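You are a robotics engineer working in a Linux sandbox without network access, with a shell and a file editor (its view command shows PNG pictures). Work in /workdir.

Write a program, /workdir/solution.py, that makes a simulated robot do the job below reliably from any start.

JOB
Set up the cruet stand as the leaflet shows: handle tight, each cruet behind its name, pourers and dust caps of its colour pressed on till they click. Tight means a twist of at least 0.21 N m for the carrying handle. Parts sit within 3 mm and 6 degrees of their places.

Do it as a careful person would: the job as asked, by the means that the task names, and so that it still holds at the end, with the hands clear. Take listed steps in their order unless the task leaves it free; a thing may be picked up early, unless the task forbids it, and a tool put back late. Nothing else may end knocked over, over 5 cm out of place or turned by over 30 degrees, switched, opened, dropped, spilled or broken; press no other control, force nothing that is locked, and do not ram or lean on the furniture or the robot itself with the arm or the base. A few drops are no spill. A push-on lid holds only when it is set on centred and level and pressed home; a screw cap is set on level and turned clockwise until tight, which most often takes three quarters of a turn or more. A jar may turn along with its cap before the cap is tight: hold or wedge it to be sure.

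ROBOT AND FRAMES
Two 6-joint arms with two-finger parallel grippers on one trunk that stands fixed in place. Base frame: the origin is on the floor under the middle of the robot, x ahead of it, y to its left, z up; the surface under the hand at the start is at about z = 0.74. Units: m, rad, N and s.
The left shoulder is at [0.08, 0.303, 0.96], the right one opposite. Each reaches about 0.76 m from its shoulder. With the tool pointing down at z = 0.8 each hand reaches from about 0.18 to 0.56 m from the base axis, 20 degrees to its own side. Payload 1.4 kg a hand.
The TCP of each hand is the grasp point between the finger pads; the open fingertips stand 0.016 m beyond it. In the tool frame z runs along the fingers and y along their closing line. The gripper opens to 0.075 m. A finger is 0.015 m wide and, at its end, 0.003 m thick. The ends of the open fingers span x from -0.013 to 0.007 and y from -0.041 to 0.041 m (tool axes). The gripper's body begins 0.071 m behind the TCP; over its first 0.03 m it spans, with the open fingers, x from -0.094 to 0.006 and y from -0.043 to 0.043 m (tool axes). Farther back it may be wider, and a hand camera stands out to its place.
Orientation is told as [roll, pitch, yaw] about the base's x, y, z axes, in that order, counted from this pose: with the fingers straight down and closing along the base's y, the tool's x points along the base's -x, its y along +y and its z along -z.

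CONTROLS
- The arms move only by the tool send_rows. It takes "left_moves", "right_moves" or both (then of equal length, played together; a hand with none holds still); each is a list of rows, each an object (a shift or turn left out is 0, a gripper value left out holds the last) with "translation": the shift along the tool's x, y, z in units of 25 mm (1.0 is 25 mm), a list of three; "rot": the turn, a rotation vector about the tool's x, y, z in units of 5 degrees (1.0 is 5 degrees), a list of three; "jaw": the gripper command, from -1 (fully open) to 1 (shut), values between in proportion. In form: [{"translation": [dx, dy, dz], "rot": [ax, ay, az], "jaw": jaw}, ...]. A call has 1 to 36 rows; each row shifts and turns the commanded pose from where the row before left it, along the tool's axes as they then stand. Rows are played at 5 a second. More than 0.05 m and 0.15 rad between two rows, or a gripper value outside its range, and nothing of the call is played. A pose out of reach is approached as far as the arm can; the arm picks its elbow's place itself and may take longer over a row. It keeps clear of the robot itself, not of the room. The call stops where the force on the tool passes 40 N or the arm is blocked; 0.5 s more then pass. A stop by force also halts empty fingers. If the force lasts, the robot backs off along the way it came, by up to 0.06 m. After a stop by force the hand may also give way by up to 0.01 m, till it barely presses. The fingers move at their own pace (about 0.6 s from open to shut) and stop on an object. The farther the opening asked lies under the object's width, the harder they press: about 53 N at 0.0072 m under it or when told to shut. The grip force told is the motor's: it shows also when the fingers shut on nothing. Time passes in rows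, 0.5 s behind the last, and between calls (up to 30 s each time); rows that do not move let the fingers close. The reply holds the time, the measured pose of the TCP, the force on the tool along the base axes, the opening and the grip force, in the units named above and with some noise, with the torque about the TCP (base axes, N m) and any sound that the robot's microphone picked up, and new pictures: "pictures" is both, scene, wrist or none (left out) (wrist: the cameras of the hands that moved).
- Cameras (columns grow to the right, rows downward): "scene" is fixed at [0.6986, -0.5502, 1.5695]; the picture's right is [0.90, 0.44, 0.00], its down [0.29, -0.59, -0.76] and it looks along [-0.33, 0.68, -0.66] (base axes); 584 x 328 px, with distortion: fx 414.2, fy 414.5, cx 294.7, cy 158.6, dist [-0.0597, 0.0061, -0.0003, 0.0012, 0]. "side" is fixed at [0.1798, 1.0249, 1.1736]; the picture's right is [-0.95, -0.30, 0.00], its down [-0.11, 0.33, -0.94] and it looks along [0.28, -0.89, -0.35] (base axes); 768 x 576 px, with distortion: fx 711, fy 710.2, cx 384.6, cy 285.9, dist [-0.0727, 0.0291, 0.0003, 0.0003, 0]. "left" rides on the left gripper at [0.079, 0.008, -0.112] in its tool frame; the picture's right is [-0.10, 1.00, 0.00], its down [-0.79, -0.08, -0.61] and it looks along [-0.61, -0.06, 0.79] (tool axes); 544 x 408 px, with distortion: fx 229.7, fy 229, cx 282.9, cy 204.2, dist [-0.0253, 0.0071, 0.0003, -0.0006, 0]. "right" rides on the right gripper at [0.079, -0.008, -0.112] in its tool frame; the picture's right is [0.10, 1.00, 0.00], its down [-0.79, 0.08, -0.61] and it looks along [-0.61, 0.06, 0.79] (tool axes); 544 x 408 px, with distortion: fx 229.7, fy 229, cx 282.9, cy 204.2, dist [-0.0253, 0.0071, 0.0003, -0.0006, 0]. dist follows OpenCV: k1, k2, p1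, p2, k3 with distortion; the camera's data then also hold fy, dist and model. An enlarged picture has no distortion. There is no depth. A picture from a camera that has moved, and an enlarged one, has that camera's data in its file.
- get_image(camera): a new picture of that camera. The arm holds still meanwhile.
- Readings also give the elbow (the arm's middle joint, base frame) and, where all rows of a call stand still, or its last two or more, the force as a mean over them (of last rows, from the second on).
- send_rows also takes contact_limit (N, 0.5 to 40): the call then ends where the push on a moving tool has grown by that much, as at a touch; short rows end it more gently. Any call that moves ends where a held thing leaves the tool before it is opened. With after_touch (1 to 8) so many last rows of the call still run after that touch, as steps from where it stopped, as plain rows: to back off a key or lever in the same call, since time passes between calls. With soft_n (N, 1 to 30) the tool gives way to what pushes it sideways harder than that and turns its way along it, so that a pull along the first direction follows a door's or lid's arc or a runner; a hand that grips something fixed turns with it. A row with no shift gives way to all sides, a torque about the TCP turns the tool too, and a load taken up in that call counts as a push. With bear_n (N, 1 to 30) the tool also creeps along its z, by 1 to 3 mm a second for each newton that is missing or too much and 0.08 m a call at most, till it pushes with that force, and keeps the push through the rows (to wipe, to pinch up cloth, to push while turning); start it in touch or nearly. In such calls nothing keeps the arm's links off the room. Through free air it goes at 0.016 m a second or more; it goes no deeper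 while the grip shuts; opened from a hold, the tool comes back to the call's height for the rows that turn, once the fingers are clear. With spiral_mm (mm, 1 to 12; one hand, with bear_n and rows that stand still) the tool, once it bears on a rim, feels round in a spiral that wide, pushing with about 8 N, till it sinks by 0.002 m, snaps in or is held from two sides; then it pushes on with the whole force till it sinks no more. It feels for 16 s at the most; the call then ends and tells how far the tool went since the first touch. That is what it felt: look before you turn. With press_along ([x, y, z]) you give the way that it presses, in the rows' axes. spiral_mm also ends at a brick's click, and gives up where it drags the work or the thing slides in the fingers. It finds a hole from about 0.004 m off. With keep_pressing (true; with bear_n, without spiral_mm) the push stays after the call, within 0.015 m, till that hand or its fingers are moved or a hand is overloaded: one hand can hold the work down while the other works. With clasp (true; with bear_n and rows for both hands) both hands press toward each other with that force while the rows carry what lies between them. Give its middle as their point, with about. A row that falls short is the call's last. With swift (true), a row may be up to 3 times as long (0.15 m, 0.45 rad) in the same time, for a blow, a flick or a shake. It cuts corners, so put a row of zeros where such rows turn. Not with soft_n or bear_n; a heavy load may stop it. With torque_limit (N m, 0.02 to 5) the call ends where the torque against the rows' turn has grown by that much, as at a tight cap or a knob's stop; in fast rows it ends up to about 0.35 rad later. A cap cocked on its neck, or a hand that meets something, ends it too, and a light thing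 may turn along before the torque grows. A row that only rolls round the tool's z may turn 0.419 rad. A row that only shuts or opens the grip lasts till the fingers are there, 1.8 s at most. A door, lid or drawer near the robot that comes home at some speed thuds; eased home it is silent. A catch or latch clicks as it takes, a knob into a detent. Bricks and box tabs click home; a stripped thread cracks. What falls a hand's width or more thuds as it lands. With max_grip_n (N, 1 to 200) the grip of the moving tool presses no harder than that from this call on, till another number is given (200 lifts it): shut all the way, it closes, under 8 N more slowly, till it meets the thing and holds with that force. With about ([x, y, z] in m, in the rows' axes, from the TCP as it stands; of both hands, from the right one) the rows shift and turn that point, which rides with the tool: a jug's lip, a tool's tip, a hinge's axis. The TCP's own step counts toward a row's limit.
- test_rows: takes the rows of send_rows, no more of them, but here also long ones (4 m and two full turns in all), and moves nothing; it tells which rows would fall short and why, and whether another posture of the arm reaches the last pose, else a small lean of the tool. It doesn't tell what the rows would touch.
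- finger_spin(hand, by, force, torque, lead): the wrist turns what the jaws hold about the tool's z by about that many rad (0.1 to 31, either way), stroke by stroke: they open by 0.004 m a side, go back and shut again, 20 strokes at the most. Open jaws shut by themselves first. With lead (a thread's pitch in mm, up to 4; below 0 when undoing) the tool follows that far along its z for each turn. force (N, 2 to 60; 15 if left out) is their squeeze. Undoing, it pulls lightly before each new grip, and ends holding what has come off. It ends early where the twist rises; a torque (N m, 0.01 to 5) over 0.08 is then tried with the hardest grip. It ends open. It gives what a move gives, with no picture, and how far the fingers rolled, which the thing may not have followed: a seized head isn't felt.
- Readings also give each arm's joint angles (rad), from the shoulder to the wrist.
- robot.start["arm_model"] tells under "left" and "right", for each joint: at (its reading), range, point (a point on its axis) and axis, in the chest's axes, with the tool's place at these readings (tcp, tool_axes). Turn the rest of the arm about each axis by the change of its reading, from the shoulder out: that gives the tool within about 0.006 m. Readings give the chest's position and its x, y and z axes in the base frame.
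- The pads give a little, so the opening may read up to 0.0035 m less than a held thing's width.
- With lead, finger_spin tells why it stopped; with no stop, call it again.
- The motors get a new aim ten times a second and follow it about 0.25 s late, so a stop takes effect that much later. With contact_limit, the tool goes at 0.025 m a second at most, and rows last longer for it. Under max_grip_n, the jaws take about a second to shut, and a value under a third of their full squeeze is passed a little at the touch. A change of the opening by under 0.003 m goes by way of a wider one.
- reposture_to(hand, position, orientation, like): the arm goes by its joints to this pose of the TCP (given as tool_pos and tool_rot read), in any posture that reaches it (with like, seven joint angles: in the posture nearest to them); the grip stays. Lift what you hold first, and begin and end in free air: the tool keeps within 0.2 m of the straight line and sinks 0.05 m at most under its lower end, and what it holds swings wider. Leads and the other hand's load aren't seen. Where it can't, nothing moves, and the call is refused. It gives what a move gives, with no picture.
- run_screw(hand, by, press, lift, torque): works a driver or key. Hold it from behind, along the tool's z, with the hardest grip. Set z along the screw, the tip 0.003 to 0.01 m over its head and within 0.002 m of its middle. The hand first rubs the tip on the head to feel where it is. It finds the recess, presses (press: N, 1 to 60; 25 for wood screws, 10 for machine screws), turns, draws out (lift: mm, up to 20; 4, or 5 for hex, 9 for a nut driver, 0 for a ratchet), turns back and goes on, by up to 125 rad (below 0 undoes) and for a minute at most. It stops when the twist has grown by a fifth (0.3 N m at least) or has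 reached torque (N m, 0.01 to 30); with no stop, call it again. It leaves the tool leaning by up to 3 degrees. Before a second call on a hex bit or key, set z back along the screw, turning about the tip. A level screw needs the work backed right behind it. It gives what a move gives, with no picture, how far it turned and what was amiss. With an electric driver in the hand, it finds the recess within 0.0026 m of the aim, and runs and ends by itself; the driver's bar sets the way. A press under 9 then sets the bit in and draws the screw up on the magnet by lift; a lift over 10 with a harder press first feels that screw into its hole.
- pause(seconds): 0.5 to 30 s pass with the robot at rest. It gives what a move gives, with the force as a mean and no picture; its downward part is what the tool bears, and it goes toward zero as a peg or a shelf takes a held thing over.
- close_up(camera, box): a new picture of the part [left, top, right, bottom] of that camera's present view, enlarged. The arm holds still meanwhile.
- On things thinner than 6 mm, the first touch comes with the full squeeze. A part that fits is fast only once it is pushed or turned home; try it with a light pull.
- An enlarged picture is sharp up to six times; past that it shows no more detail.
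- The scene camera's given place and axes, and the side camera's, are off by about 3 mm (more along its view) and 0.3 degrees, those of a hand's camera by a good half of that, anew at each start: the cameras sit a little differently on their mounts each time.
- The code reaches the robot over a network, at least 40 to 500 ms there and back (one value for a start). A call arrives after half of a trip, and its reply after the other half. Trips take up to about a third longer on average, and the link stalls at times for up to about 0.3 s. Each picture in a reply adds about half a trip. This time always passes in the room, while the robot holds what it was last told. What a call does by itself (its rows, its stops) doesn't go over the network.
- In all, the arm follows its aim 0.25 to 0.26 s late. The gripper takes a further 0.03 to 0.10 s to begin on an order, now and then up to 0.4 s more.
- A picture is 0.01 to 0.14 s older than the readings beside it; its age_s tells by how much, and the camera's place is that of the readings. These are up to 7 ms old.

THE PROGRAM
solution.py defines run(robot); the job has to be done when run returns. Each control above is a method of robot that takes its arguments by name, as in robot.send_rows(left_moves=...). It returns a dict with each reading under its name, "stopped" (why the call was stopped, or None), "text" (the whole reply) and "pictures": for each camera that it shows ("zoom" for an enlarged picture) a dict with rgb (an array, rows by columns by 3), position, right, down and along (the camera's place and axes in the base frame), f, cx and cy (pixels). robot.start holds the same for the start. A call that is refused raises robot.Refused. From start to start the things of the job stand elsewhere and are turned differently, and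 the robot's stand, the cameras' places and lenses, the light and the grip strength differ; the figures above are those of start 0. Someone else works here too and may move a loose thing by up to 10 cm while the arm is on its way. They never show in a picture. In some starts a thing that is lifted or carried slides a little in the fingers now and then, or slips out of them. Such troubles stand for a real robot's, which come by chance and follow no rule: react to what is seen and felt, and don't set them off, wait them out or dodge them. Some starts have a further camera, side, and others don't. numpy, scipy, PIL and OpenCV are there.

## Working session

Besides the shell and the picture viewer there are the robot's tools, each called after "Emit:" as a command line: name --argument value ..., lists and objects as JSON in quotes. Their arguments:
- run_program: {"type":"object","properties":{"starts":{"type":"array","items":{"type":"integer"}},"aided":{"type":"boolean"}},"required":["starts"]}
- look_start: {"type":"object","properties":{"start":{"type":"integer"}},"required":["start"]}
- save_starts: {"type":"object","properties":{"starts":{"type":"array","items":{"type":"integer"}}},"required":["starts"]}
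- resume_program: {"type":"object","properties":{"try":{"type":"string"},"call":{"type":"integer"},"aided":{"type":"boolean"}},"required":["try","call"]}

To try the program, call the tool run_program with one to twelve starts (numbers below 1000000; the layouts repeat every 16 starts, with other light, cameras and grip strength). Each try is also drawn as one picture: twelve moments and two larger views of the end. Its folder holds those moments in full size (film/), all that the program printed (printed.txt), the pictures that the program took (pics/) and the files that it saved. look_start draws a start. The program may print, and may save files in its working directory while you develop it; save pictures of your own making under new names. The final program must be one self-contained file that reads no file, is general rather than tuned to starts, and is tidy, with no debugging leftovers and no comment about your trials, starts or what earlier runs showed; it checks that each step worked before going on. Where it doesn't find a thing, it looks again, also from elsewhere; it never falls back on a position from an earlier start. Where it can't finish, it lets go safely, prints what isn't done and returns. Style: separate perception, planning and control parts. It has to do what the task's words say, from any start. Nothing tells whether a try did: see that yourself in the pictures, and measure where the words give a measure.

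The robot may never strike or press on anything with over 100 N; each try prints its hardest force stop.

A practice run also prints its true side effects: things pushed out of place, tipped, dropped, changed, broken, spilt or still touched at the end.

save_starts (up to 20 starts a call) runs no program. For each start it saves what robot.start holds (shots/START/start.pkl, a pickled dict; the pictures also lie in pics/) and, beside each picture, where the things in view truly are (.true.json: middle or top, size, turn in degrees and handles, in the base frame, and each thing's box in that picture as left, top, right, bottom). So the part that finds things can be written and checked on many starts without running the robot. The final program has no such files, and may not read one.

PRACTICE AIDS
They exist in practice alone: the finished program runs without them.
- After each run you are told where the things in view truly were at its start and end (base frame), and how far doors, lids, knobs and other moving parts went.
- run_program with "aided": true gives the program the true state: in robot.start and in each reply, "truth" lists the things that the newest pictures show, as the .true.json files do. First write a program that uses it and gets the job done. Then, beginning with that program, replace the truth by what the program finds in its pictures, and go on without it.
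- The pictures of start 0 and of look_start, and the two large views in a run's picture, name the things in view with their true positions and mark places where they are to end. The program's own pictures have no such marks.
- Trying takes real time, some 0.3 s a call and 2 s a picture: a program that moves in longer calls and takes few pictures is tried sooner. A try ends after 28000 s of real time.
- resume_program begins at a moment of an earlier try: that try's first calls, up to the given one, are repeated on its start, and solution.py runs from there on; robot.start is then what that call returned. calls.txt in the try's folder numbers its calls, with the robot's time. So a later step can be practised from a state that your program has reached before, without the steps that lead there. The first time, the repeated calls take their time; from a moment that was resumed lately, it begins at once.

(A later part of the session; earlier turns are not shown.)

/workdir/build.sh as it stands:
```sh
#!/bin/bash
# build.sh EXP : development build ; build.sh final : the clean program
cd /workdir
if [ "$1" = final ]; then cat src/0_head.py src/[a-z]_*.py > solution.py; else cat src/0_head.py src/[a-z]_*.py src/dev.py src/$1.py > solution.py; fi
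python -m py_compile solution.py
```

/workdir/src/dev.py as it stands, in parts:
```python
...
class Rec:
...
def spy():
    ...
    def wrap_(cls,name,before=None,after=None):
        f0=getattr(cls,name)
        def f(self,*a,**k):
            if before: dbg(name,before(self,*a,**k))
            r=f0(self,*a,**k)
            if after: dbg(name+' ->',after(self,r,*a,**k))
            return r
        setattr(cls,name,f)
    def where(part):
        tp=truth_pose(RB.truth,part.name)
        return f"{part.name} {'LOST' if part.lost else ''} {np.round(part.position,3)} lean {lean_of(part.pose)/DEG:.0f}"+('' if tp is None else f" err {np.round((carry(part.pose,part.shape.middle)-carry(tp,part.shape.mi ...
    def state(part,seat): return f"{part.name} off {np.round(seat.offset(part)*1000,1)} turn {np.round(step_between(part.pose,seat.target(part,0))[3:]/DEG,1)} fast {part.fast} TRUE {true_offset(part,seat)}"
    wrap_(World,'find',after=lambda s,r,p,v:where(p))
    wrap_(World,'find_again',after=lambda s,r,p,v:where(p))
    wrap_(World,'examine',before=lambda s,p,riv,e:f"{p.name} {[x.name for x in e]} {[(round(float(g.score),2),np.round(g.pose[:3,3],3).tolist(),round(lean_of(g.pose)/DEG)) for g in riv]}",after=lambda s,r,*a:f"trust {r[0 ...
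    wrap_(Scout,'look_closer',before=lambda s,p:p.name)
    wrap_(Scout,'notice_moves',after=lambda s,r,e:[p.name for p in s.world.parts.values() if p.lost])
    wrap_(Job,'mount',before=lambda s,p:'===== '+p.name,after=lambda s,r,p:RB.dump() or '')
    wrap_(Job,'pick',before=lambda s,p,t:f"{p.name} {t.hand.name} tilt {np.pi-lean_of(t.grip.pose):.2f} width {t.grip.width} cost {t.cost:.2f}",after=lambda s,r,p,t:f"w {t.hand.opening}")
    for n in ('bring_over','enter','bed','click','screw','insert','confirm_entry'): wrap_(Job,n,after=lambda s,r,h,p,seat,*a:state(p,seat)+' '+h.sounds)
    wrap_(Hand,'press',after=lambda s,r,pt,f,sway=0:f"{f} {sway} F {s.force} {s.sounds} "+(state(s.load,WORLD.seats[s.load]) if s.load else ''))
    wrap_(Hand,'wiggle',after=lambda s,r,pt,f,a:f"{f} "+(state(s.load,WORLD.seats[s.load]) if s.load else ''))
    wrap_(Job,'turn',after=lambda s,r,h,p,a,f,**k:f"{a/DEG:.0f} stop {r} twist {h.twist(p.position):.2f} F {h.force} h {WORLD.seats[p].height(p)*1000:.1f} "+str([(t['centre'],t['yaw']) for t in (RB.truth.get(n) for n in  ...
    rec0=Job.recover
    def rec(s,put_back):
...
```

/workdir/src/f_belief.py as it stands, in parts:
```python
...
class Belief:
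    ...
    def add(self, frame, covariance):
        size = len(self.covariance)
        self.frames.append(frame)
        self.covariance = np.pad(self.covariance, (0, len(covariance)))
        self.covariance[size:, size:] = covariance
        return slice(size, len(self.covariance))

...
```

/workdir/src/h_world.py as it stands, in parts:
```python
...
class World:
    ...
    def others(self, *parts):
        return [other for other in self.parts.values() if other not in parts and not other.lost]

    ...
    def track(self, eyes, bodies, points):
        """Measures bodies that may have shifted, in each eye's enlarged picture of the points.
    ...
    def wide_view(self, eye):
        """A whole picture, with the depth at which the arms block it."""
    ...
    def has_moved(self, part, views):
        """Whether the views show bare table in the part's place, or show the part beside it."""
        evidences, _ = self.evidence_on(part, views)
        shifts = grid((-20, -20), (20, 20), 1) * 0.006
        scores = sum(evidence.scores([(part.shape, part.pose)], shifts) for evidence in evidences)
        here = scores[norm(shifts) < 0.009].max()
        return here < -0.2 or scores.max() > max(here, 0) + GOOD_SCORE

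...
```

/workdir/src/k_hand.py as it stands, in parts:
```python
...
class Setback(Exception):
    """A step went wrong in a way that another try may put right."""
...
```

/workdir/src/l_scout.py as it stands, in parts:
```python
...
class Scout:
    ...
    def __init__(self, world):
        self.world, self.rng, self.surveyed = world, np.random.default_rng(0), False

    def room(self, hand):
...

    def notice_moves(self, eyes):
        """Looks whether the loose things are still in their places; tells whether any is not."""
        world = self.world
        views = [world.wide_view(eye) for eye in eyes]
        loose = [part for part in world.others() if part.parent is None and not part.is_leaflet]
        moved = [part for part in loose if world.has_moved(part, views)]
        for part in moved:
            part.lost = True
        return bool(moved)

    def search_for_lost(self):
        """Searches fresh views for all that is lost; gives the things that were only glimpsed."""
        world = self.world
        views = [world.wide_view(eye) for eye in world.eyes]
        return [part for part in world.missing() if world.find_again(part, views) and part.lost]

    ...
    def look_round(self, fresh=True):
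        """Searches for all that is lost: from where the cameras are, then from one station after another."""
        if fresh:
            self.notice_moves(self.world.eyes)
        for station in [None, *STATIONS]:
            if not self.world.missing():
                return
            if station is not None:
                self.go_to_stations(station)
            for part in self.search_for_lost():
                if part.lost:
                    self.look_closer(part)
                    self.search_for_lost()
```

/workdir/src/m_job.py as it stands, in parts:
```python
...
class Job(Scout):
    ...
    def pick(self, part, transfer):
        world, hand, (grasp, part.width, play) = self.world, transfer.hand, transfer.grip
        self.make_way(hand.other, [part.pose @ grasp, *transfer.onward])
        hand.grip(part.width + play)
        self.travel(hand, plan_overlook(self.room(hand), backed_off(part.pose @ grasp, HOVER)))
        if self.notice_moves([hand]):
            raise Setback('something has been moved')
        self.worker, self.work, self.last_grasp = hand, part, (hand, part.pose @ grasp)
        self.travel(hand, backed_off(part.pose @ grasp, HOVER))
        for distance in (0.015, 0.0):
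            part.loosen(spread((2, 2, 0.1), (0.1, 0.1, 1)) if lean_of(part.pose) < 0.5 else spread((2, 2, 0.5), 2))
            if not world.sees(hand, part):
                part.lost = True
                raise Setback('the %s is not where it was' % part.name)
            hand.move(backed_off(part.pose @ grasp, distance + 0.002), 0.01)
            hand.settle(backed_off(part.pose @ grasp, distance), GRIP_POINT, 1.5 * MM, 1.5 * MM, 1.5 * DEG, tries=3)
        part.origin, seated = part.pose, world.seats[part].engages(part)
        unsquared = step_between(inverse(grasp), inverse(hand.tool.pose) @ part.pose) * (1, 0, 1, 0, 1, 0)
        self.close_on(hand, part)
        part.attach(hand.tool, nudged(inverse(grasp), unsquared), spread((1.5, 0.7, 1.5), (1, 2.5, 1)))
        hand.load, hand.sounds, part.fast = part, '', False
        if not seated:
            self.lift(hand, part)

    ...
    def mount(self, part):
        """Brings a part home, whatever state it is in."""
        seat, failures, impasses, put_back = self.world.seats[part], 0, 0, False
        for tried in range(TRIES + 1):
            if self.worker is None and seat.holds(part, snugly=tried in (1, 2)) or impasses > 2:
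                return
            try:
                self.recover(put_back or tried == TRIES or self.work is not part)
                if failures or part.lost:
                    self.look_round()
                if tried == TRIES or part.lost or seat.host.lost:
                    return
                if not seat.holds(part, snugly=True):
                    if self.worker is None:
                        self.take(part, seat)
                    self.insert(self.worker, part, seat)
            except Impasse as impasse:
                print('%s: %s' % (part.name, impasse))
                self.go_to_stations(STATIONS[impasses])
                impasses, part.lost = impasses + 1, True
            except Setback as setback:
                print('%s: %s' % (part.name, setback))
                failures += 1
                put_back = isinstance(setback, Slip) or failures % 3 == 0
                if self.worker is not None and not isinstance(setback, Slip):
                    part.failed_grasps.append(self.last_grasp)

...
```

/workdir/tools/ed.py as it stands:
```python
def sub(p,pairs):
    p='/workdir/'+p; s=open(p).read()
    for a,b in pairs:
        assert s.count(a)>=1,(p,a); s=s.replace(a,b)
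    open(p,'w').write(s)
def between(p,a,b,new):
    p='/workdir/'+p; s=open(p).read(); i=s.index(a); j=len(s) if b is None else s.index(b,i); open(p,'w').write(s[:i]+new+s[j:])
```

```bash
cd /workdir/tools; cat ed.py; cat > /tmp/x.py <<'EOF'
from ed import *
between('l_scout', '    def notice_moves(self, eyes):', '    def search_for_lost(self):', '''    def suspects(self, eyes):
        """The loose things that the eyes' whole pictures do not show in their places."""
        world = self.world
        views = [world.wide_view(eye) for eye in eyes]
        loose = [part for part in world.others() if part.parent is None and not part.is_leaflet]
        return [part for part in loose if world.has_moved(part, views)]

    def check_places(self, hand):
        """Makes sure from where the hand is that no loose thing has been moved. A suspect is looked at enlarged;
        one that has just been searched for and found again is believed to be there."""
        suspects = [part for part in self.suspects([hand]) if part not in self.searched]
        moved = [part for part in suspects if self.world.track([hand], [part], part.skin)[part] is False]
        for part in moved:
            part.lost = True
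            self.searched.add(part)
        if moved:
            raise Setback('the %s is not where it was' % moved[0].name)

''')
sub('l_scout', '''        if fresh:
            self.notice_moves(self.world.eyes)
''', '''        for part in self.suspects(self.world.eyes) if fresh else ():
            part.lost = True
''')
sub('l_scout', '''        self.world, self.rng, self.surveyed = world, np.random.default_rng(0), False
''', '''        self.world, self.rng, self.surveyed, self.searched = world, np.random.default_rng(0), False, set()
''')
sub('m_job', '''        if self.notice_moves([hand]):
            raise Setback('something has been moved')
''', '''        self.check_places(hand)
''')
sub('m_job', '''        seat, failures, impasses, put_back = self.world.seats[part], 0, 0, False
''', '''        seat, failures, impasses, put_back = self.world.seats[part], 0, 0, False
        self.searched.clear()
''')
sub('dev', '''    wrap_(Scout,'notice_moves',after=lambda s,r,e:[p.name for p in s.world.parts.values() if p.lost])''', '''    wrap_(Scout,'suspects',after=lambda s,r,e:f"{len(e)} {[p.name for p in r]}")''')
EOF
PYTHONPATH=. python /tmp/x.py; grep -n notice_moves ../src/*.py *.py; cat ../src/drops.py; cat summ.py; grep -n "play" ../src/d_parts.py
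```

```text
def sub(p,pairs):
    p='/workdir/'+p; s=open(p).read()
    for a,b in pairs:
        assert s.count(a)>=1,(p,a); s=s.replace(a,b)
    open(p,'w').write(s)
def between(p,a,b,new):
    p='/workdir/'+p; s=open(p).read(); i=s.index(a); j=len(s) if b is None else s.index(b,i); open(p,'w').write(s[:i]+new+s[j:])
../src/dev.py:75:    wrap_(Scout,'notice_moves',after=lambda s,r,e:[p.name for p in s.world.parts.values() if p.lost])
../src/l_scout.py:92:    def notice_moves(self, eyes):
../src/l_scout.py:116:            self.notice_moves(self.world.eyes)
../src/m_job.py:27:        if self.notice_moves([hand]):
moves.py:14:    for m in re.finditer(r'\[(\d+)\] notice_moves -> (\[.+\])\n\[\d+\] SETBACK',txt): print('   alarm',m[1],m[2])


# ---- deliberate drops, to practise recovery
import zlib
final_run=run
DROP={'rows':None,'inject':False,'todo':set()}
def main(rb):
    spy(); rng=np.random.default_rng(zlib.crc32(rb.start['pictures']['scene']['rgb'].tobytes()))
    DROP['todo']={n for n in ORDER if rng.random()<(0.3 if n=='guard' else 0.6)}
    lift0=Job.lift
    def lift(s,h,p):
        lift0(s,h,p)
        if p.name in DROP['todo']: DROP['todo'].discard(p.name); DROP['rows']=int(rng.integers(0,7))
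    Job.lift=lift
    call0=Eye.call
    def call(s,control,**k):
        if DROP['inject'] and control=='send_rows':
            DROP['inject']=False; rows=k[s.name+'_moves']; rows[min(1,len(rows)-1)]['jaw']=float(1-2*(s.opening+.012)/.075)
        return call0(s,control,**k)
    Eye.call=call
    drive0=Hand.drive
    def drive(s,path,*a,**k):
        if DROP['rows'] is not None and s.load is not None:
            n=DROP['rows']
            if a or k: DROP['rows']=None
            elif len(path)<=n: DROP['rows']-=len(path)
            else:
                DROP['rows']=None
                if n: drive0(s,path[:n])
                DROP['inject']=True; p=s.load; drive0(s,path[n:n+4]); s.grip(0); RB.pause(seconds=1.5); RB.get_image(camera='scene')
                t=RB.truth.get(TRUE_NAMES[p.name]); dbg('DROPPED',p.name,'from',np.round(p.position,3),'to',t['centre'],t['yaw'],t['tilt'],s.sounds[-20:])
                raise Setback('the held thing left the tool (deliberate)')
        return drive0(s,path,*a,**k)
    Hand.drive=drive
    def assemble(s):
        for part,seat in s.world.seats.items():
            if (seat.host is s.world.base or s.world.seats[seat.host].holds(seat.host)) and not getattr(part,'given_up',0):
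                s.mount(part); s.withdraw(); part.given_up=not seat.holds(part)
                if part.given_up:
                    t=RB.truth.get(TRUE_NAMES[part.name]); dbg('GIVEN UP',part.name,t['centre'],t['yaw'],t['tilt'])
                    if part.name=='guard': return
    Job.assemble=assemble
    miss0=World.missing
    World.missing=lambda s:[p for p in miss0(s) if not getattr(p,'given_up',0)]
    globals()['ROUNDS']=1
    final_run(rb)
run=harness(main)
import sys,glob,re
for d in sorted(glob.glob(f'/workdir/runs/{sys.argv[1]}_start*'),key=lambda d:int(d.split('start')[1])):
    try: T=open(d+'/dbg.txt').read().split('\n')
    except: continue
    print('==',d.split('/')[-1],T[-2][:8], 'strokes',sum(bool(re.search(r'turn -> \d\d',l)) for l in T),'twists',[re.search(r'twist (\S+)',l)[1] for l in T if re.search(r'turn -> \d ',l)])
    cur=''
    for l in T:
        if '=====' in l: cur=l.split('===== ')[1]
        if 'SETBACK' in l and 'torque' not in l: print('   ',cur,'|',l[:130])
        m=re.search(r'insert -> (.*?) off \[(.*?)\] turn \[(.*?)\].*TRUE \(\[(.*?)\], (\d+)',l)
        if m:
            t=[float(x) for x in m[4].split(',')]; e=[float(x) for x in m[2].split()]
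            if max(map(abs,t))>1.9 or abs(t[2]+1.2*('cruet' in m[1]))>.5 or int(m[5])>1 or abs(e[2])>.9: print('   ',l[:150])
        if 'inspect' in l and '[]' not in l: print('   ',l)
    print('    wiggles',sum('wiggle' in l for l in T))
157:    lift: the rise that frees it from its rest; play: how far it may shift and turn unnoticed
161:                 weight=0.0, play=(0.15, 0.15), in_rack=None, on_side=None):
162:        self.shape, self.symmetry, self.weight, self.play = shape, symmetry, weight, play
181:    'base': Kind(base_shape(), ('marble', BASE_HEIGHT), 2 * np.pi, play=((0.1, 0.1, 0), (0, 0, 0.1))),
185:                  offsets=(0, 22, -22, WELL_X, -WELL_X), weight=0.5, play=(0.2, (0.3, 0.3, 1.5))),
192:                                 slack=8, weight=1.2, play=(0.4, 0.7), on_side=(22, 0))Traceback (most recent call last):
  File "/tmp/x.py", line 2, in <module>
    between('l_scout', '    def notice_moves(self, eyes):', '    def search_for_lost(self):', '''    def suspects(self, eyes):
    ~~~~~~~^^^^^^^^^^^^^^^^^^^^^^^^^^^^^^^^^^^^^^^^^^^^^^^^^^^^^^^^^^^^^^^^^^^^^^^^^^^^^^^^^^^^^^^^^^^^^^^^^^^^^^^^^^^^^^^^^^^
            """The loose things that the eyes' whole pictures do not show in their places."""
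            ^^^^^^^^^^^^^^^^^^^^^^^^^^^^^^^^^^^^^^^^^^^^^^^^^^^^^^^^^^^^^^^^^^^^^^^^^^^^^^^^^
    ...<15 lines>...
    
    
    ''')
    ^^^^
  File "/workdir/tools/ed.py", line 7, in between
    p='/workdir/'+p; s=open(p).read(); i=s.index(a); j=len(s) if b is None else s.index(b,i); open(p,'w').write(s[:i]+new+s[j:])
                       ~~~~^^^
FileNotFoundError: [Errno 2] No such file or directory: '/workdir/l_scout'
```

```bash
cd /workdir/tools; cat > /tmp/x.py <<'EOF'
from ed import *
between('src/l_scout.py', '    def notice_moves(self, eyes):', '    def search_for_lost(self):', '''    def suspects(self, eyes):
        """The loose things that the eyes' whole pictures do not show in their places."""
        world = self.world
        views = [world.wide_view(eye) for eye in eyes]
        loose = [part for part in world.others() if part.parent is None and not part.is_leaflet]
        return [part for part in loose if world.has_moved(part, views)]

    def check_places(self, hand):
        """Makes sure from where the hand is that no loose thing has been moved. A suspect is looked at enlarged;
        one that has just been searched for and found again is believed to be there."""
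        suspects = [part for part in self.suspects([hand]) if part not in self.searched]
        moved = [part for part in suspects if self.world.track([hand], [part], part.skin)[part] is False]
        for part in moved:
            part.lost = True
            self.searched.add(part)
        if moved:
            raise Setback('the %s is not where it was' % moved[0].name)

''')
sub('src/l_scout.py', [('''        if fresh:
            self.notice_moves(self.world.eyes)
''', '''        for part in self.suspects(self.world.eyes) if fresh else ():
            part.lost = True
'''),('''        self.world, self.rng, self.surveyed = world, np.random.default_rng(0), False
''', '''        self.world, self.rng, self.surveyed, self.searched = world, np.random.default_rng(0), False, set()
''')])
sub('src/m_job.py', [('''        if self.notice_moves([hand]):
            raise Setback('something has been moved')
''', '''        self.check_places(hand)
'''),('''        seat, failures, impasses, put_back = self.world.seats[part], 0, 0, False
''', '''        seat, failures, impasses, put_back = self.world.seats[part], 0, 0, False
        self.searched.clear()
''')])
sub('src/dev.py', [('''    wrap_(Scout,'notice_moves',after=lambda s,r,e:[p.name for p in s.world.parts.values() if p.lost])''', '''    wrap_(Scout,'suspects',after=lambda s,r,e:f"{len(e)} {[p.name for p in r]}")''')])
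EOF
PYTHONPATH=. python /tmp/x.py; cd ..; ./build.sh full; python tools/smoke.py 2>&1 | tail -3; cat src/k_hand.py; cat src/i_seats.py
```

```text
replayed 46 calls


# ======================================================================================
# Control: one arm. Its joints are springs with friction, so each aim is the wanted angle
# plus a lead for the friction plus the twist that gives the wanted force.
# ======================================================================================

STIFFNESS = np.array([80, 80, 80, 10, 10, 10.0])
FRICTION_LEAD = np.array([3.5, 11, 6, 5, 3, 4]) * 1e-3
FRICTION_FORCE = np.array([14, 14, 7])
LEAST_STEP = np.array([0.6, 0.4, 0.6, 2, 2, 3]) * 1e-3
AIM_SLACK = np.array([0.1, 0.1, 0.1, -0.02, -0.02, -0.02])
MAX_ROWS = 36


def row_between(start, end):
    step = inverse(start) @ end
    return {'translation': (step[:3, 3] / 0.025).tolist(), 'rot': (vector_of(step[:3, :3]) / (5 * DEG)).tolist()}


class Setback(Exception):
    """A step went wrong in a way that another try may put right."""


class Slip(Setback):
    """The part is no longer held well enough to go on with."""


class Impasse(Setback):
    """As things are seen to stand, there is no way to do the step."""


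@contextmanager
def stopping_at(reason):
    """Takes a stop for this reason as a proper end of the move."""
    try:
        yield
    except Setback as stop:
        if reason not in str(stop):
            raise


class Eye:
    """A fixed camera."""

    def __init__(self, robot, belief, name):
        self.robot, self.name, self.lens = robot, name, View(robot.start['pictures'][name])
        self.camera = Frame(belief, None, self.lens.pose, spread(3.5, 0.3))

    def call(self, control, **arguments):
        try:
            return getattr(self.robot, control)(**arguments)
        except self.robot.Refused as refusal:
            raise Setback('%s was refused: %s' % (control, refusal))

    def picture(self, points=None, margin=8):
        """A new view, enlarged round the points if there are any."""
        if points is None:
            reply = self.call('get_image', camera=self.name)
        else:
            self.lens.pose = self.camera.pose
            pixels = self.lens.project(points)
            low = np.clip(pixels.min(axis=0) - margin, 0, self.lens.size - 60)
            high = np.clip(pixels.max(axis=0) + margin, low + 60, self.lens.size)
            reply = self.call('close_up', camera=self.name, box=[int(v) for v in (*low, *high)])
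        view = View(reply['pictures'][self.name if points is None else 'zoom'], self.lens.cast)
        self.take_in_picture(reply, view)
        view.pose = self.camera.pose
        return view

    def take_in_picture(self, reply, view):
        pass


class Hand(Eye):
    """An arm with its gripper and its camera."""

    def __init__(self, robot, belief, name):
        super().__init__(robot, belief, name)
        self.root_as_read = pose_of((0.06, 0.3 if name == 'left' else -0.3, 0.96))
        self.root = Frame(belief, None, self.root_as_read, spread(10, (0.4, 0.4, 0.01)))
        as_read = self.pose_in(robot.start)
        self.joints = Joints(belief, self.root, arm_angles(inverse(self.root_as_read) @ as_read))
        self.tool = Frame(belief, self.joints, np.eye(4), spread((1, 1, 2.5), 0.05))
        self.mount_as_read = inverse(as_read) @ self.lens.pose
        self.camera.attach(self.tool, self.mount_as_read, spread(1.7, 0.2))
        self.aim, self.bias, self.friction = self.joints.reading, np.zeros(6), FRICTION_LEAD
        self.heading, self.load, self.other, self.sounds = np.zeros(6), None, None, ''
        self.take_in(robot.start)

    def pose_in(self, reply):
        rotation = Rotation.from_euler('xyz', reply[self.name + '_tool_rot']).as_matrix() @ TOOL_DOWN
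        return pose_of(reply[self.name + '_tool_pos'], rotation)

    def read(self, as_read):
        self.joints.read(arm_angles(inverse(self.root_as_read) @ as_read))

    def take_in(self, reply):
        self.read(self.pose_in(reply))
        self.opening = reply[self.name + '_gripper_width']
        self.force, self.moment = np.array(reply[self.name + '_force']), np.array(reply[self.name + '_moment'])
        self.tool.shape = gripper_shape(round(self.opening / MM, 1))

    def angles_for(self, poses):
        """What the joints read when the tool truly stands at these poses."""
        return arm_angles(inverse(self.root.pose) @ poses @ inverse(self.tool.local)) - self.joints.offset

    def posture(self, poses):
        """The angles at which the joints truly stand then."""
        return arm_angles(inverse(self.root_as_read) @ poses)

    def margin(self, poses):
        return np.minimum(joint_margin(self.angles_for(poses)), joint_margin(self.posture(poses)))

    def jacobian(self, q, point):
        axes = np.kron(np.eye(2), self.root.pose[:3, :3])
        return axes @ arm_jacobian(q + self.joints.offset, carry(inverse(self.root.pose), point))

    def send(self, aims, jaw=None, **limits):
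        """Plays the rows that take the joints' aim through these values."""
        waypoints = [self.aim]
        for aim in np.clip(np.reshape(aims, (-1, 6)), JOINT_LOW - AIM_SLACK, JOINT_HIGH + AIM_SLACK):
            step = step_between(arm_chain(waypoints[-1])[0], arm_chain(aim)[0])
            count = int(max(norm(step[:3]) / 0.042, norm(step[3:]) / 0.13)) + 1
            waypoints += list(np.linspace(waypoints[-1], aim, count + 1)[1:])
        waypoints += [self.aim] * (len(waypoints) == 1)
        rows = [row_between(arm_chain(start)[0], arm_chain(end)[0]) for start, end in zip(waypoints, waypoints[1:])]
        if jaw is not None:
            rows[0]['jaw'] = float(np.clip(1 - 2 * jaw / MAX_OPENING, -1, 1))
        for first in range(0, len(rows), MAX_ROWS):
            reply = self.call('send_rows', **{self.name + '_moves': rows[first:first + MAX_ROWS]}, **limits)
            self.aim = waypoints[min(first + MAX_ROWS, len(rows))]
            self.take_in(reply)
            self.sounds += str(reply.get('heard', ''))
            if reply['stopped']:
                self.aim = self.joints.reading
                if self.load is None and 'left the tool' in reply['stopped']:
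                    return
                raise Setback(reply['stopped'])
            if 'out of reach' in reply['text']:
                self.aim = self.joints.reading + self.bias + self.heading * self.friction
                raise Setback('the %s arm fell short' % self.name)

    def drive(self, path, pushes=None, at=None, **options):
        """Moves the joints along a path; pushes are the forces and torques to exert at a point meanwhile."""
        aims, before = [], self.joints.reading
        wrenches = np.zeros((len(path), 6)) if pushes is None else np.broadcast_to(pushes, (len(path), 6))
        for q, wrench in zip(path, wrenches):
            self.heading = np.clip(self.heading + (q - before) / LEAST_STEP, -1, 1)
            torque = self.jacobian(q, self.tool.position if at is None else at).T @ wrench
            if self.load is not None:
                tcp = (self.root.pose @ arm_chain(q + self.joints.offset)[0])[:3, 3]
                torque = torque + self.jacobian(q, tcp)[2] * self.load.kind.weight
            aims.append(q + self.bias + self.heading * self.friction + torque / STIFFNESS)
            before = q
        self.send(aims, **options)
        if pushes is None and norm(self.force / FRICTION_FORCE) < 1:
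            learnt = np.clip(path[-1] - self.joints.reading, -0.012, 0.012)
            self.bias = np.clip(self.bias + 0.5 * learnt, -0.05, 0.05)
            self.friction = np.clip(self.friction + 0.15 * self.heading * learnt, *np.outer((0.4, 2), FRICTION_LEAD))

    def move(self, target, step=0.03, **options):
        self.drive(self.angles_for(straight(self, self.tool.pose, target, step)), **options)

    def grip(self, opening):
        self.send([], opening)

    def grips(self, part):
        return abs(self.opening - part.width + 0.0015) < 0.003

    def twist(self, axis):
        """The torque about an upright axis that resists a clockwise turn."""
        return (self.moment + np.cross(self.tool.position - axis, self.force))[2]

    def error(self, target, point):
        """Shift of a point (tool frame) and turn that would bring the tool to the target."""
        return np.r_[carry(target, point) - carry(self.tool.pose, point), step_between(self.tool.pose, target)[3:]]

    def nudge(self, target, point, wrist=True, rows=1, **options):
        """A small move toward the target; the wrist, whose joints jerk most, can be left at rest."""
        q, error = self.joints.reading, self.error(target, point)
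        count = 6 if wrist else 3
        change = np.linalg.solve(self.jacobian(q, carry(self.tool.pose, point))[:count, :count], error[:count])
        if not wrist:
            self.heading[3:] = 0
        self.drive(q + np.outer(np.arange(1, rows + 1) / rows, np.pad(change, (0, 6 - count))), **options)

    def settle(self, target, point, sideways, height, turn=1.0 * DEG, tries=8):
        """Brings a point of the tool within these bounds of its place; tells whether it got there."""
        for tried in range(tries + 1):
            error = self.error(target, point)
            turned = norm(error[3:]) > turn
            if norm(error[:2]) < sideways and abs(error[2]) < height and not turned:
                return True
            if tried < tries:
                self.nudge(target, point, wrist=turned, rows=1 + int(norm(error[:3]) / 0.008))
        return False

    def relax(self):
        """Stops pushing on whatever the hand touches."""
        self.heading = np.zeros(6)
        self.drive([self.joints.reading] * 2, np.zeros(6))

    def press(self, point, force, sway=0.0):
        """Pushes down at a point, swaying round once and a half if asked to."""
        angles = np.arange(12) * np.pi / 4 if sway else []
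        pushes = [(sway * np.cos(a), sway * np.sin(a), -force, 0, 0, 0) for a in angles] + [(0, 0, -force, 0, 0, 0)] * 2
        self.heading = np.zeros(6)
        with stopping_at('blocked'):
            self.drive([self.joints.reading] * len(pushes), pushes, point)

    def wiggle(self, point, force, angle):
        """Pushes down at a point while turning to and fro about the upright through it."""
        turns = angle * np.array([0.5, 1, 0.5, 0, -0.5, -1, -0.5, 0] * 2)
        path = self.angles_for(np.array([turned_about(point, turn, self.tool.pose) for turn in turns]))
        self.drive(path, (0, 0, -force, 0, 0, 0), point)

    def take_in_picture(self, reply, view):
        self.sounds += str(reply.get('heard', ''))
        self.read(view.pose @ inverse(self.mount_as_read))


# ======================================================================================
# Planning: where each part belongs
# ======================================================================================

ORDER = ['guard', 'handle', 'green cruet', 'red cruet', 'green pourer', 'red pourer', 'green cap', 'red cap']
HANDLE_SEAT, THREAD_START, CRUET_SEAT, CAP_SEAT = 82, 87, 17.2, 32


class Seat:
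    """A part's place on its host. levels: the heights (mm) at which the way down narrows, from the first on;
    best_tilt: the tool's tilt that suits it; tip: how far the part reaches below its origin; guide: what it passes
    through first."""

    def __init__(self, host, local, levels, best_tilt=0.3, tip=0, guide=None, screwed=False, clicks=False):
        self.host, self.local, self.tip = host, local, -UP * tip * MM
        self.levels, self.depth = np.array(levels) * MM, levels[0] * MM
        self.best_tilt, self.guide, self.screwed, self.clicks = best_tilt, guide, screwed, clicks

    @property
    def pose(self):
        return self.host.pose @ self.local

    @property
    def mouth(self):
        mouth = carry(self.pose, self.tip + UP * self.depth)
        if self.guide is not None:
            holes = carry(self.guide.pose, np.array([[x, 0, GUARD_HEIGHT] for x in (-WELL_X, WELL_X)]) * MM)
            mouth[:2] = holes[norm(holes - mouth).argmin(), :2]
        return mouth

    def offset(self, part):
        return carry(inverse(self.pose), carry(part.pose, self.tip)) - self.tip

    def height(self, part):
        return self.offset(part)[2]

    def target(self, part, height):
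        """The part's pose at this height over the seat, turned as nearly as may be like it is now."""
        yaw = yaw_of(inverse(self.pose) @ part.pose)
        yaw -= wrap(yaw, part.kind.symmetry) if part.kind.symmetry else 0
        way = self.mouth - carry(self.pose, self.tip)
        return shifted(self.pose @ spin(yaw), np.r_[way[:2] * np.clip(height / max(self.depth, MM), 0, 1), height])

    def engages(self, part):
        sunk = self.depth - self.height(part)
        return 0.004 < sunk < self.depth + 0.008 and norm(self.offset(part)[:2]) < max(0.006, 0.25 * sunk)

    def holds(self, part, snugly=False):
        """Whether the part is home: within the job's bounds or, snugly, well within them."""
        if part.lost or part.parent is not self.host or (self.screwed or self.clicks) and not part.fast:
            return False
        turn = norm(step_between(part.pose, self.target(part, 0))[3:])
        if snugly and not part.fast and (self.height(part) > 1.4 * MM or turn > 2.5 * DEG):
            return False
        return norm(self.offset(part)) < 2.8 * MM and turn < 5.5 * DEG


def plan_seats(parts):
    """The parts in the order of the leaflet's steps, each with its seat."""
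    base, at = parts['base'], lambda x, z: pose_of(np.array([x, 0, z]) * MM)
    seats = {'guard': Seat(base, at(0, POST_SHOULDER), [STUD_TOP - POST_SHOULDER], 0.2),
             'handle': Seat(base, at(0, HANDLE_SEAT), [STUD_TOP - HANDLE_SEAT], 0.1, screwed=True)}
    for colour, x in (('green', -WELL_X), ('red', WELL_X)):
        cruet, pourer = parts[colour + ' cruet'], parts[colour + ' pourer']
        levels = [HANDLE_SEAT - CRUET_SEAT, BASE_HEIGHT - CRUET_SEAT]
        seats[cruet.name] = Seat(base, at(x, CRUET_SEAT), levels, 0.4, guide=parts['guard'])
        seats[pourer.name] = Seat(cruet, at(0, CRUET_HEIGHT), [PLUG_LENGTH], tip=PLUG_LENGTH, clicks=True)
        seats[colour + ' cap'] = Seat(pourer, at(0, CAP_SEAT), [SPOUT_TOP - CAP_SEAT], clicks=True)
    return {parts[name]: seats[name] for name in ORDER}
```

Emit:
run_program --starts '[67,76,77,78,79,80,83,85]' --aided true

```text
start 67: the program ran to its end; ended at 790 s after 521 calls; force stops 0; side effects: none; picture: runs/019_start67/film.png
truly, at the start (base frame, m): marble base middle [0.492, 0.035, 0.787], turned 84.0 degrees; walnut guard middle [0.367, 0.075, 0.746], turned 75.0 degrees; oil cruet middle [0.658, 0.215, 0.804], turned 160.0 degrees; vinegar cruet middle [0.567, 0.243, 0.804], turned -116.0 degrees; carrying handle middle [0.529, -0.28, 0.806], turned -101.0 degrees; green pourer middle [0.54, -0.221, 0.783], turned -101.0 degrees; green dust cap middle [0.432, -0.083, 0.751], turned -87.0 degrees; red pourer middle [0.55, -0.164, 0.783], turned -101.0 degrees; red dust cap middle [0.345, -0.215, 0.751], turned -130.0 degrees; long dark slat middle [0.325, -0.548, 0.749], turned -90.0 degrees; green name slat middle [0.38, -0.548, 0.749], turned -90.0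 degrees; long dark slat middle [0.435, -0.548, 0.749], turned -90.0 degrees; long dark slat middle [0.49, -0.548, 0.749], turned -90.0 degrees; floor board middle [0.325, -0.773, 0.747], turned -90.0 degrees; long pale slat middle [0.545, -0.548, 0.749], turned -90.0 degrees; floor board middle [0.387, -0.773, 0.747], turned -90.0 degrees
truly, at the end (base frame, m): marble base middle [0.492, 0.035, 0.787], turned 83.0 degrees; walnut guard middle [0.482, 0.036, 0.816], turned 83.0 degrees; oil cruet middle [0.477, -0.01, 0.82], turned -178.0 degrees; vinegar cruet middle [0.488, 0.082, 0.82], turned 155.0 degrees; carrying handle middle [0.483, 0.036, 0.882], turned -38.0 degrees; green pourer middle [0.477, -0.01, 0.899], turned -28.0 degrees; green dust cap middle [0.477, -0.01, 0.927], turned -94.0 degrees; red pourer middle [0.488, 0.082, 0.899], turned -167.0 degrees; red dust cap middle [0.488, 0.082, 0.927], turned -114.0 degrees; peg block middle [0.537, -0.223, 0.754], turned -100.0 degrees; long dark slat middle [0.325, -0.548, 0.749], turned -90.0 degrees; green name slat middle [0.38, -0.548, 0.749], turned -90.0 degrees; long dark slat middle [0.435, -0.548, 0.749], turned -90.0 degrees
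guard: the guard is not where it was
The cruet stand is set up.

start 76: the program ran to its end; ended at 816 s after 447 calls; force stops 0; side effects: none; picture: runs/019_start76/film.png
truly, at the start (base frame, m): marble base middle [0.518, 0.106, 0.787], turned -78.0 degrees; walnut guard middle [0.337, 0.173, 0.746], turned -89.0 degrees; oil cruet middle [0.546, 0.3, 0.804], turned 148.0 degrees; vinegar cruet middle [0.43, 0.393, 0.804], turned 119.0 degrees; carrying handle middle [0.506, -0.188, 0.806], turned -109.0 degrees; green pourer middle [0.526, -0.131, 0.783], turned -109.0 degrees; green dust cap middle [0.426, -0.028, 0.751], turned -143.0 degrees; red pourer middle [0.545, -0.076, 0.783], turned -109.0 degrees; red dust cap middle [0.363, 0.0, 0.751], turned -90.0 degrees; peg block middle [0.526, -0.133, 0.754], turned -109.0 degrees; leaflet middle [0.698, 0.145, 0.873], turned -91.0 degrees; long dark slat middle [0.325, -0.448, 0.749], turned -90.0 degrees; green name slat middle [0.38, -0.448, 0.749], turned -90.0 degrees; long dark slat middle [0.435, -0.448, 0.749], turned -90.0 degrees; long dark slat middle [0.49, -0.448, 0.749], turned -90.0 degrees
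truly, at the end (base frame, m): marble base middle [0.518, 0.106, 0.787], turned -78.0 degrees; walnut guard middle [0.527, 0.107, 0.816], turned -78.0 degrees; oil cruet middle [0.516, 0.153, 0.82], turned 72.0 degrees; vinegar cruet middle [0.537, 0.062, 0.82], turned 103.0 degrees; carrying handle middle [0.526, 0.108, 0.882], turned -30.0 degrees; green pourer middle [0.516, 0.153, 0.899], turned -127.0 degrees; green dust cap middle [0.516, 0.153, 0.927], turned -151.0 degrees; red pourer middle [0.537, 0.062, 0.899], turned -37.0 degrees; red dust cap middle [0.537, 0.062, 0.927], turned -88.0 degrees; long dark slat middle [0.325, -0.448, 0.749], turned -90.0 degrees; green name slat middle [0.38, -0.448, 0.749], turned -90.0 degrees; peg block middle [0.524, -0.132, 0.754], turned -110.0 degrees; long dark slat middle [0.435, -0.448, 0.749], turned -90.0 degrees; long dark slat middle [0.49, -0.448, 0.749], turned -90.0 degrees; long pale slat middle [0.545, -0.448, 0.749], turned -90.0 degrees; leaflet middle [0.698, 0.145, 0.873], turned -91.0 degrees
The cruet stand is set up.

start 77: the program ran to its end; ended at 650 s after 438 calls; force stops 0; side effects: none; picture: runs/019_start77/film.png
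truly, at the start (base frame, m): marble base middle [0.458, 0.137, 0.787], turned -88.0 degrees; walnut guard middle [0.359, 0.101, 0.746], turned -92.0 degrees; oil cruet middle [0.436, 0.325, 0.804], turned 25.0 degrees; vinegar cruet middle [0.371, 0.408, 0.804], turned -179.0 degrees; carrying handle middle [0.52, -0.167, 0.806], turned -78.0 degrees; green pourer middle [0.507, -0.108, 0.783], turned -78.0 degrees; green dust cap middle [0.395, -0.039, 0.751], turned -15.0 degrees; red pourer middle [0.494, -0.052, 0.783], turned -78.0 degrees; red dust cap middle [0.313, -0.108, 0.751], turned -115.0 degrees; long dark slat middle [0.275, -0.448, 0.749], turned -90.0 degrees; green name slat middle [0.33, -0.448, 0.749], turned -90.0 degrees; long dark slat middle [0.385, -0.448, 0.749], turned -90.0 degrees; long dark slat middle [0.44, -0.448, 0.749], turned -90.0 degrees; long pale slat middle [0.495, -0.448, 0.749], turned -90.0 degrees; floor board middle [0.275, -0.673, 0.747], turned -90.0 degrees; floor board middle [0.337, -0.673, 0.747], turned -90.0 degrees
truly, at the end (base frame, m): marble base middle [0.458, 0.137, 0.787], turned -88.0 degrees; walnut guard middle [0.467, 0.137, 0.816], turned -88.0 degrees; oil cruet middle [0.466, 0.184, 0.82], turned -63.0 degrees; vinegar cruet middle [0.467, 0.09, 0.82], turned 153.0 degrees; carrying handle middle [0.467, 0.137, 0.882], turned 11.0 degrees; green pourer middle [0.466, 0.184, 0.899], turned -65.0 degrees; green dust cap middle [0.466, 0.184, 0.927], turned -10.0 degrees; red pourer middle [0.467, 0.09, 0.899], turned -16.0 degrees; red dust cap middle [0.467, 0.09, 0.927], turned -134.0 degrees; long dark slat middle [0.275, -0.448, 0.749], turned -90.0 degrees; green name slat middle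 [0.33, -0.448, 0.749], turned -90.0 degrees; long dark slat middle [0.385, -0.448, 0.749], turned -90.0 degrees; peg block middle [0.505, -0.111, 0.754], turned -77.0 degrees; long dark slat middle [0.44, -0.448, 0.749], turned -90.0 degrees; long pale slat middle [0.495, -0.448, 0.749], turned -90.0 degrees; leaflet middle [0.672, 0.132, 0.873], turned -92.0 degrees
The cruet stand is set up.

start 78: the program ran to its end; ended at 754 s after 496 calls; force stops 0; side effects: none; picture: runs/019_start78/film.png
truly, at the start (base frame, m): marble base middle [0.54, 0.034, 0.787], turned 92.0 degrees; walnut guard middle [0.322, -0.115, 0.746], turned -135.0 degrees; oil cruet middle [0.706, 0.101, 0.804], turned -152.0 degrees; vinegar cruet middle [0.748, 0.227, 0.804], turned -21.0 degrees; carrying handle middle [0.392, -0.248, 0.806], turned -132.0 degrees; green pourer middle [0.432, -0.204, 0.783], turned -132.0 degrees; green dust cap middle [0.359, 0.006, 0.751], turned -119.0 degrees; red pourer middle [0.471, -0.16, 0.783], turned -132.0 degrees; red dust cap middle [0.408, -0.131, 0.751], turned -121.0 degrees; long pale slat middle [0.21, -0.49, 0.749], turned -135.0 degrees; long dark slat middle [0.249, -0.529, 0.749], turned -135.0 degrees; leaflet middle [0.331, -0.643, 0.873], turned -135.0 degrees; long dark slat middle [0.171, -0.451, 0.749], turned -135.0 degrees; long dark slat middle [0.132, -0.412, 0.749], turned -135.0 degrees; green name slat middle [0.093, -0.373, 0.749], turned -135.0 degrees; long dark slat middle [0.054, -0.334, 0.749], turned -135.0 degrees
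truly, at the end (base frame, m): marble base middle [0.54, 0.034, 0.787], turned 92.0 degrees; walnut guard middle [0.531, 0.033, 0.816], turned -88.0 degrees; oil cruet middle [0.533, -0.015, 0.82], turned -98.0 degrees; vinegar cruet middle [0.529, 0.08, 0.82], turned -98.0 degrees; carrying handle middle [0.531, 0.034, 0.882], turned -52.0 degrees; green pourer middle [0.533, -0.015, 0.899], turned -70.0 degrees; green dust cap middle [0.533, -0.015, 0.927], turned -108.0 degrees; red pourer middle [0.529, 0.08, 0.899], turned -140.0 degrees; red dust cap middle [0.529, 0.08, 0.927], turned -149.0 degrees; peg block middle [0.43, -0.205, 0.754], turned -131.0 degrees; long dark slat middle [0.132, -0.412, 0.749], turned -135.0 degrees; green name slat middle [0.093, -0.373, 0.749], turned -135.0 degrees; long dark slat middle [0.171, -0.451, 0.749], turned -135.0 degrees; long dark slat middle [0.054, -0.334, 0.749], turned -135.0 degrees; long pale slat middle [0.21, -0.49, 0.749], turned -135.0 degrees; long dark slat middle [0.249, -0.529, 0.749], turned -135.0 degrees
The cruet stand is set up.

start 79: the program ran to its end; ended at 787 s after 515 calls; force stops 0; side effects: none; picture: runs/019_start79/film.png
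truly, at the start (base frame, m): marble base middle [0.512, 0.073, 0.787], turned 159.0 degrees; walnut guard middle [0.349, 0.009, 0.746], turned -91.0 degrees; oil cruet middle [0.512, 0.241, 0.804], turned -61.0 degrees; vinegar cruet middle [0.504, 0.312, 0.804], turned -94.0 degrees; carrying handle middle [0.539, -0.241, 0.806], turned -110.0 degrees; green pourer middle [0.559, -0.184, 0.783], turned -110.0 degrees; green dust cap middle [0.56, -0.029, 0.751], turned -128.0 degrees; red pourer middle [0.578, -0.129, 0.783], turned -110.0 degrees; red dust cap middle [0.472, -0.192, 0.751], turned -118.0 degrees; peg block middle [0.558, -0.186, 0.754], turned -110.0 degrees; long dark slat middle [0.375, -0.498, 0.749], turned -90.0 degrees; green name slat middle [0.43, -0.498, 0.749], turned -90.0 degrees
truly, at the end (base frame, m): marble base middle [0.512, 0.072, 0.787], turned 159.0 degrees; walnut guard middle [0.509, 0.064, 0.816], turned -21.0 degrees; oil cruet middle [0.552, 0.046, 0.82], turned -6.0 degrees; vinegar cruet middle [0.465, 0.081, 0.82], turned -113.0 degrees; carrying handle middle [0.509, 0.064, 0.882], turned -46.0 degrees; green pourer middle [0.552, 0.046, 0.899], turned -21.0 degrees; green dust cap middle [0.552, 0.046, 0.927], turned -109.0 degrees; red pourer middle [0.465, 0.081, 0.899], turned -89.0 degrees; red dust cap middle [0.465, 0.081, 0.927], turned -75.0 degrees; peg block middle [0.557, -0.187, 0.754], turned -109.0 degrees; long dark slat middle [0.375, -0.498, 0.749], turned -90.0 degrees; green name slat middle [0.43, -0.498, 0.749], turned -90.0 degrees; long dark slat middle [0.485, -0.498, 0.749], turned -90.0 degrees
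The cruet stand is set up.

start 80: the program ran to its end; ended at 968 s after 517 calls; force stops 0; side effects: none; picture: runs/019_start80/film.png
truly, at the start (base frame, m): marble base middle [0.461, 0.498, 0.787], turned 145.0 degrees; walnut guard middle [0.45, 0.211, 0.746], turned -122.0 degrees; oil cruet middle [0.56, 0.168, 0.804], turned -105.0 degrees; vinegar cruet middle [0.463, 0.348, 0.804], turned -157.0 degrees; carrying handle middle [0.502, -0.039, 0.806], turned -124.0 degrees; green pourer middle [0.535, 0.011, 0.783], turned -124.0 degrees; green dust cap middle [0.381, -0.004, 0.751], turned -64.0 degrees; red pourer middle [0.568, 0.06, 0.783], turned -124.0 degrees; red dust cap middle [0.301, -0.086, 0.751], turned -112.0 degrees; long dark slat middle [0.325, -0.448, 0.749], turned -90.0 degrees; green name slat middle [0.38, -0.448, 0.749], turned -90.0 degrees; long dark slat middle [0.435, -0.448, 0.749], turned -90.0 degrees; long dark slat middle [0.49, -0.448, 0.749], turned -90.0 degrees; long pale slat middle [0.545, -0.448, 0.749], turned -90.0 degrees; floor board middle [0.325, -0.673, 0.747], turned -90.0 degrees; long dark slat middle [0.6, -0.448, 0.749], turned -90.0 degrees
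truly, at the end (base frame, m): marble base middle [0.461, 0.497, 0.787], turned 145.0 degrees; walnut guard middle [0.456, 0.49, 0.816], turned 145.0 degrees; oil cruet middle [0.494, 0.464, 0.82], turned -19.0 degrees; vinegar cruet middle [0.417, 0.517, 0.82], turned 168.0 degrees; carrying handle middle [0.456, 0.49, 0.882], turned -19.0 degrees; green pourer middle [0.494, 0.464, 0.899], turned -37.0 degrees; green dust cap middle [0.494, 0.464, 0.927], turned -27.0 degrees; red pourer middle [0.417, 0.517, 0.899], turned -149.0 degrees; red dust cap middle [0.417, 0.517, 0.927], turned 14.0 degrees; long dark slat middle [0.325, -0.448, 0.749], turned -90.0 degrees; green name slat middle [0.38, -0.448, 0.749], turned -90.0 degrees; long dark slat middle [0.435, -0.448, 0.749], turned -90.0 degrees; long dark slat middle [0.49, -0.448, 0.749], turned -90.0 degrees; long pale slat middle [0.545, -0.448, 0.749], turned -90.0 degrees; peg block middle [0.534, 0.011, 0.754], turned -124.0 degrees
The cruet stand is set up.

start 83: the program ran to its end; ended at 677 s after 471 calls; force stops 0; side effects: none; picture: runs/019_start83/film.png
truly, at the start (base frame, m): marble base middle [0.492, 0.035, 0.787], turned 84.0 degrees; walnut guard middle [0.367, 0.075, 0.746], turned 75.0 degrees; oil cruet middle [0.658, 0.215, 0.804], turned 160.0 degrees; vinegar cruet middle [0.567, 0.243, 0.804], turned -116.0 degrees; carrying handle middle [0.529, -0.28, 0.806], turned -101.0 degrees; green pourer middle [0.54, -0.221, 0.783], turned -101.0 degrees; green dust cap middle [0.432, -0.083, 0.751], turned -87.0 degrees; red pourer middle [0.55, -0.164, 0.783], turned -101.0 degrees; red dust cap middle [0.345, -0.215, 0.751], turned -130.0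 degrees; long dark slat middle [0.325, -0.548, 0.749], turned -90.0 degrees; green name slat middle [0.38, -0.548, 0.749], turned -90.0 degrees; long dark slat middle [0.435, -0.548, 0.749], turned -90.0 degrees; long dark slat middle [0.49, -0.548, 0.749], turned -90.0 degrees; floor board middle [0.325, -0.773, 0.747], turned -90.0 degrees; long pale slat middle [0.545, -0.548, 0.749], turned -90.0 degrees; floor board middle [0.387, -0.773, 0.747], turned -90.0 degrees
truly, at the end (base frame, m): marble base middle [0.491, 0.035, 0.787], turned 83.0 degrees; walnut guard middle [0.483, 0.037, 0.816], turned 83.0 degrees; oil cruet middle [0.476, -0.01, 0.82], turned -168.0 degrees; vinegar cruet middle [0.487, 0.083, 0.82], turned 158.0 degrees; carrying handle middle [0.482, 0.036, 0.882], turned -40.0 degrees; green pourer middle [0.476, -0.01, 0.899], turned -29.0 degrees; green dust cap middle [0.476, -0.01, 0.927], turned -135.0 degrees; red pourer middle [0.487, 0.083, 0.899], turned -146.0 degrees; red dust cap middle [0.487, 0.083, 0.927], turned -119.0 degrees; peg block middle [0.538, -0.222, 0.754], turned -100.0 degrees; long dark slat middle [0.325, -0.548, 0.749], turned -90.0 degrees; green name slat middle [0.38, -0.548, 0.749], turned -90.0 degrees; long dark slat middle [0.435, -0.548, 0.749], turned -90.0 degrees
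The cruet stand is set up.

start 85: the program ran to its end; ended at 695 s after 443 calls; force stops 0; side effects: none; picture: runs/019_start85/film.png
truly, at the start (base frame, m): marble base middle [0.406, -0.073, 0.787], turned 91.0 degrees; walnut guard middle [0.42, 0.242, 0.746], turned -66.0 degrees; oil cruet middle [0.544, 0.213, 0.804], turned 168.0 degrees; vinegar cruet middle [0.538, 0.334, 0.804], turned 160.0 degrees; carrying handle middle [0.579, -0.288, 0.806], turned -80.0 degrees; green pourer middle [0.569, -0.229, 0.783], turned -80.0 degrees; green dust cap middle [0.482, -0.156, 0.751], turned 79.0 degrees; red pourer middle [0.559, -0.172, 0.783], turned -80.0 degrees; red dust cap middle [0.547, -0.078, 0.751], turned 128.0 degrees; long dark slat middle [0.375, -0.548, 0.749], turned -90.0 degrees; green name slat middle [0.43, -0.548, 0.749], turned -90.0 degrees; long dark slat middle [0.485, -0.548, 0.749], turned -90.0 degrees; long dark slat middle [0.54, -0.548, 0.749], turned -90.0 degrees; floor board middle [0.375, -0.773, 0.747], turned -90.0 degrees
truly, at the end (base frame, m): marble base middle [0.405, -0.073, 0.787], turned 91.0 degrees; walnut guard middle [0.397, -0.073, 0.816], turned -90.0 degrees; oil cruet middle [0.397, -0.12, 0.82], turned -161.0 degrees; vinegar cruet middle [0.395, -0.027, 0.82], turned 71.0 degrees; carrying handle middle [0.396, -0.073, 0.882], turned 1.0 degrees; green pourer middle [0.397, -0.12, 0.899], turned 13.0 degrees; green dust cap middle [0.397, -0.12, 0.927], turned 81.0 degrees; red pourer middle [0.395, -0.027, 0.899], turned 22.0 degrees; red dust cap middle [0.395, -0.027, 0.927], turned 160.0 degrees; peg block middle [0.568, -0.232, 0.754], turned -80.0 degrees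; long dark slat middle [0.375, -0.548, 0.749], turned -90.0 degrees; green name slat middle [0.43, -0.548, 0.749], turned -90.0 degrees
The cruet stand is set up.
```

```bash
cd /workdir/tools; python summ.py 019; grep -h "suspects -> . \['" ../runs/019_start*/dbg.txt -A2 | cut -c1-140 | head -60
```

```text
== 019_start67 [521] in strokes 17 twists ['0.39', '0.40', '0.55']
    guard | [32] SETBACK the guard is not where it was
    wiggles 0
== 019_start76 [447] in strokes 12 twists ['0.32', '0.40', '0.44', '0.48']
    wiggles 1
== 019_start77 [438] in strokes 12 twists ['0.53']
    wiggles 1
== 019_start78 [496] in strokes 16 twists ['0.05', '0.08', '0.05', '0.10', '0.09', '0.06', '0.25', '0.32', '0.39', '0.37', '0.50']
    wiggles 0
== 019_start79 [515] in strokes 20 twists ['0.10', '0.10', '0.07', '0.04', '0.07', '0.06', '0.05', '0.06', '0.13', '0.07', '0.05', '0.11', '0.49']
    wiggles 0
== 019_start80 [517] in strokes 14 twists ['0.04', '0.08', '0.11', '0.10', '0.05', '0.08', '0.32', '0.60']
    wiggles 0
== 019_start83 [471] in strokes 17 twists ['0.33', '0.38', '0.44', '0.74']
    wiggles 0
== 019_start85 [443] in strokes 12 twists ['0.29', '0.34', '0.45', '0.52']
    wiggles 0
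[480] suspects -> 1 ['rack']
[481]    fit left rack 0.99 [-4.6 -4.5 -0.8]
[483]    fit left red cap 1.00 [ 0.2 -2.   1. ]
--
[455] suspects -> 1 ['base', 'rack', 'red cap']
[456]    fit left base 0.94 [-0.3 -1.6  1.2]
[457]    fit left rack 1.00 [-0.5 -1.6  0.3]
--
[435] suspects -> 1 ['rack']
[436]    fit left rack 0.99 [ 0.1 -2.9  0.2]
[438]    fit left red cap 1.00 [-1.3 -2.7  1.6]
--
[404] suspects -> 1 ['red cap']
[405]    fit right red cap 1.00 [3.6 1.6 0.8]
[407]    fit right red cap 1.00 [-1.4 -0.5 -0.1]
```

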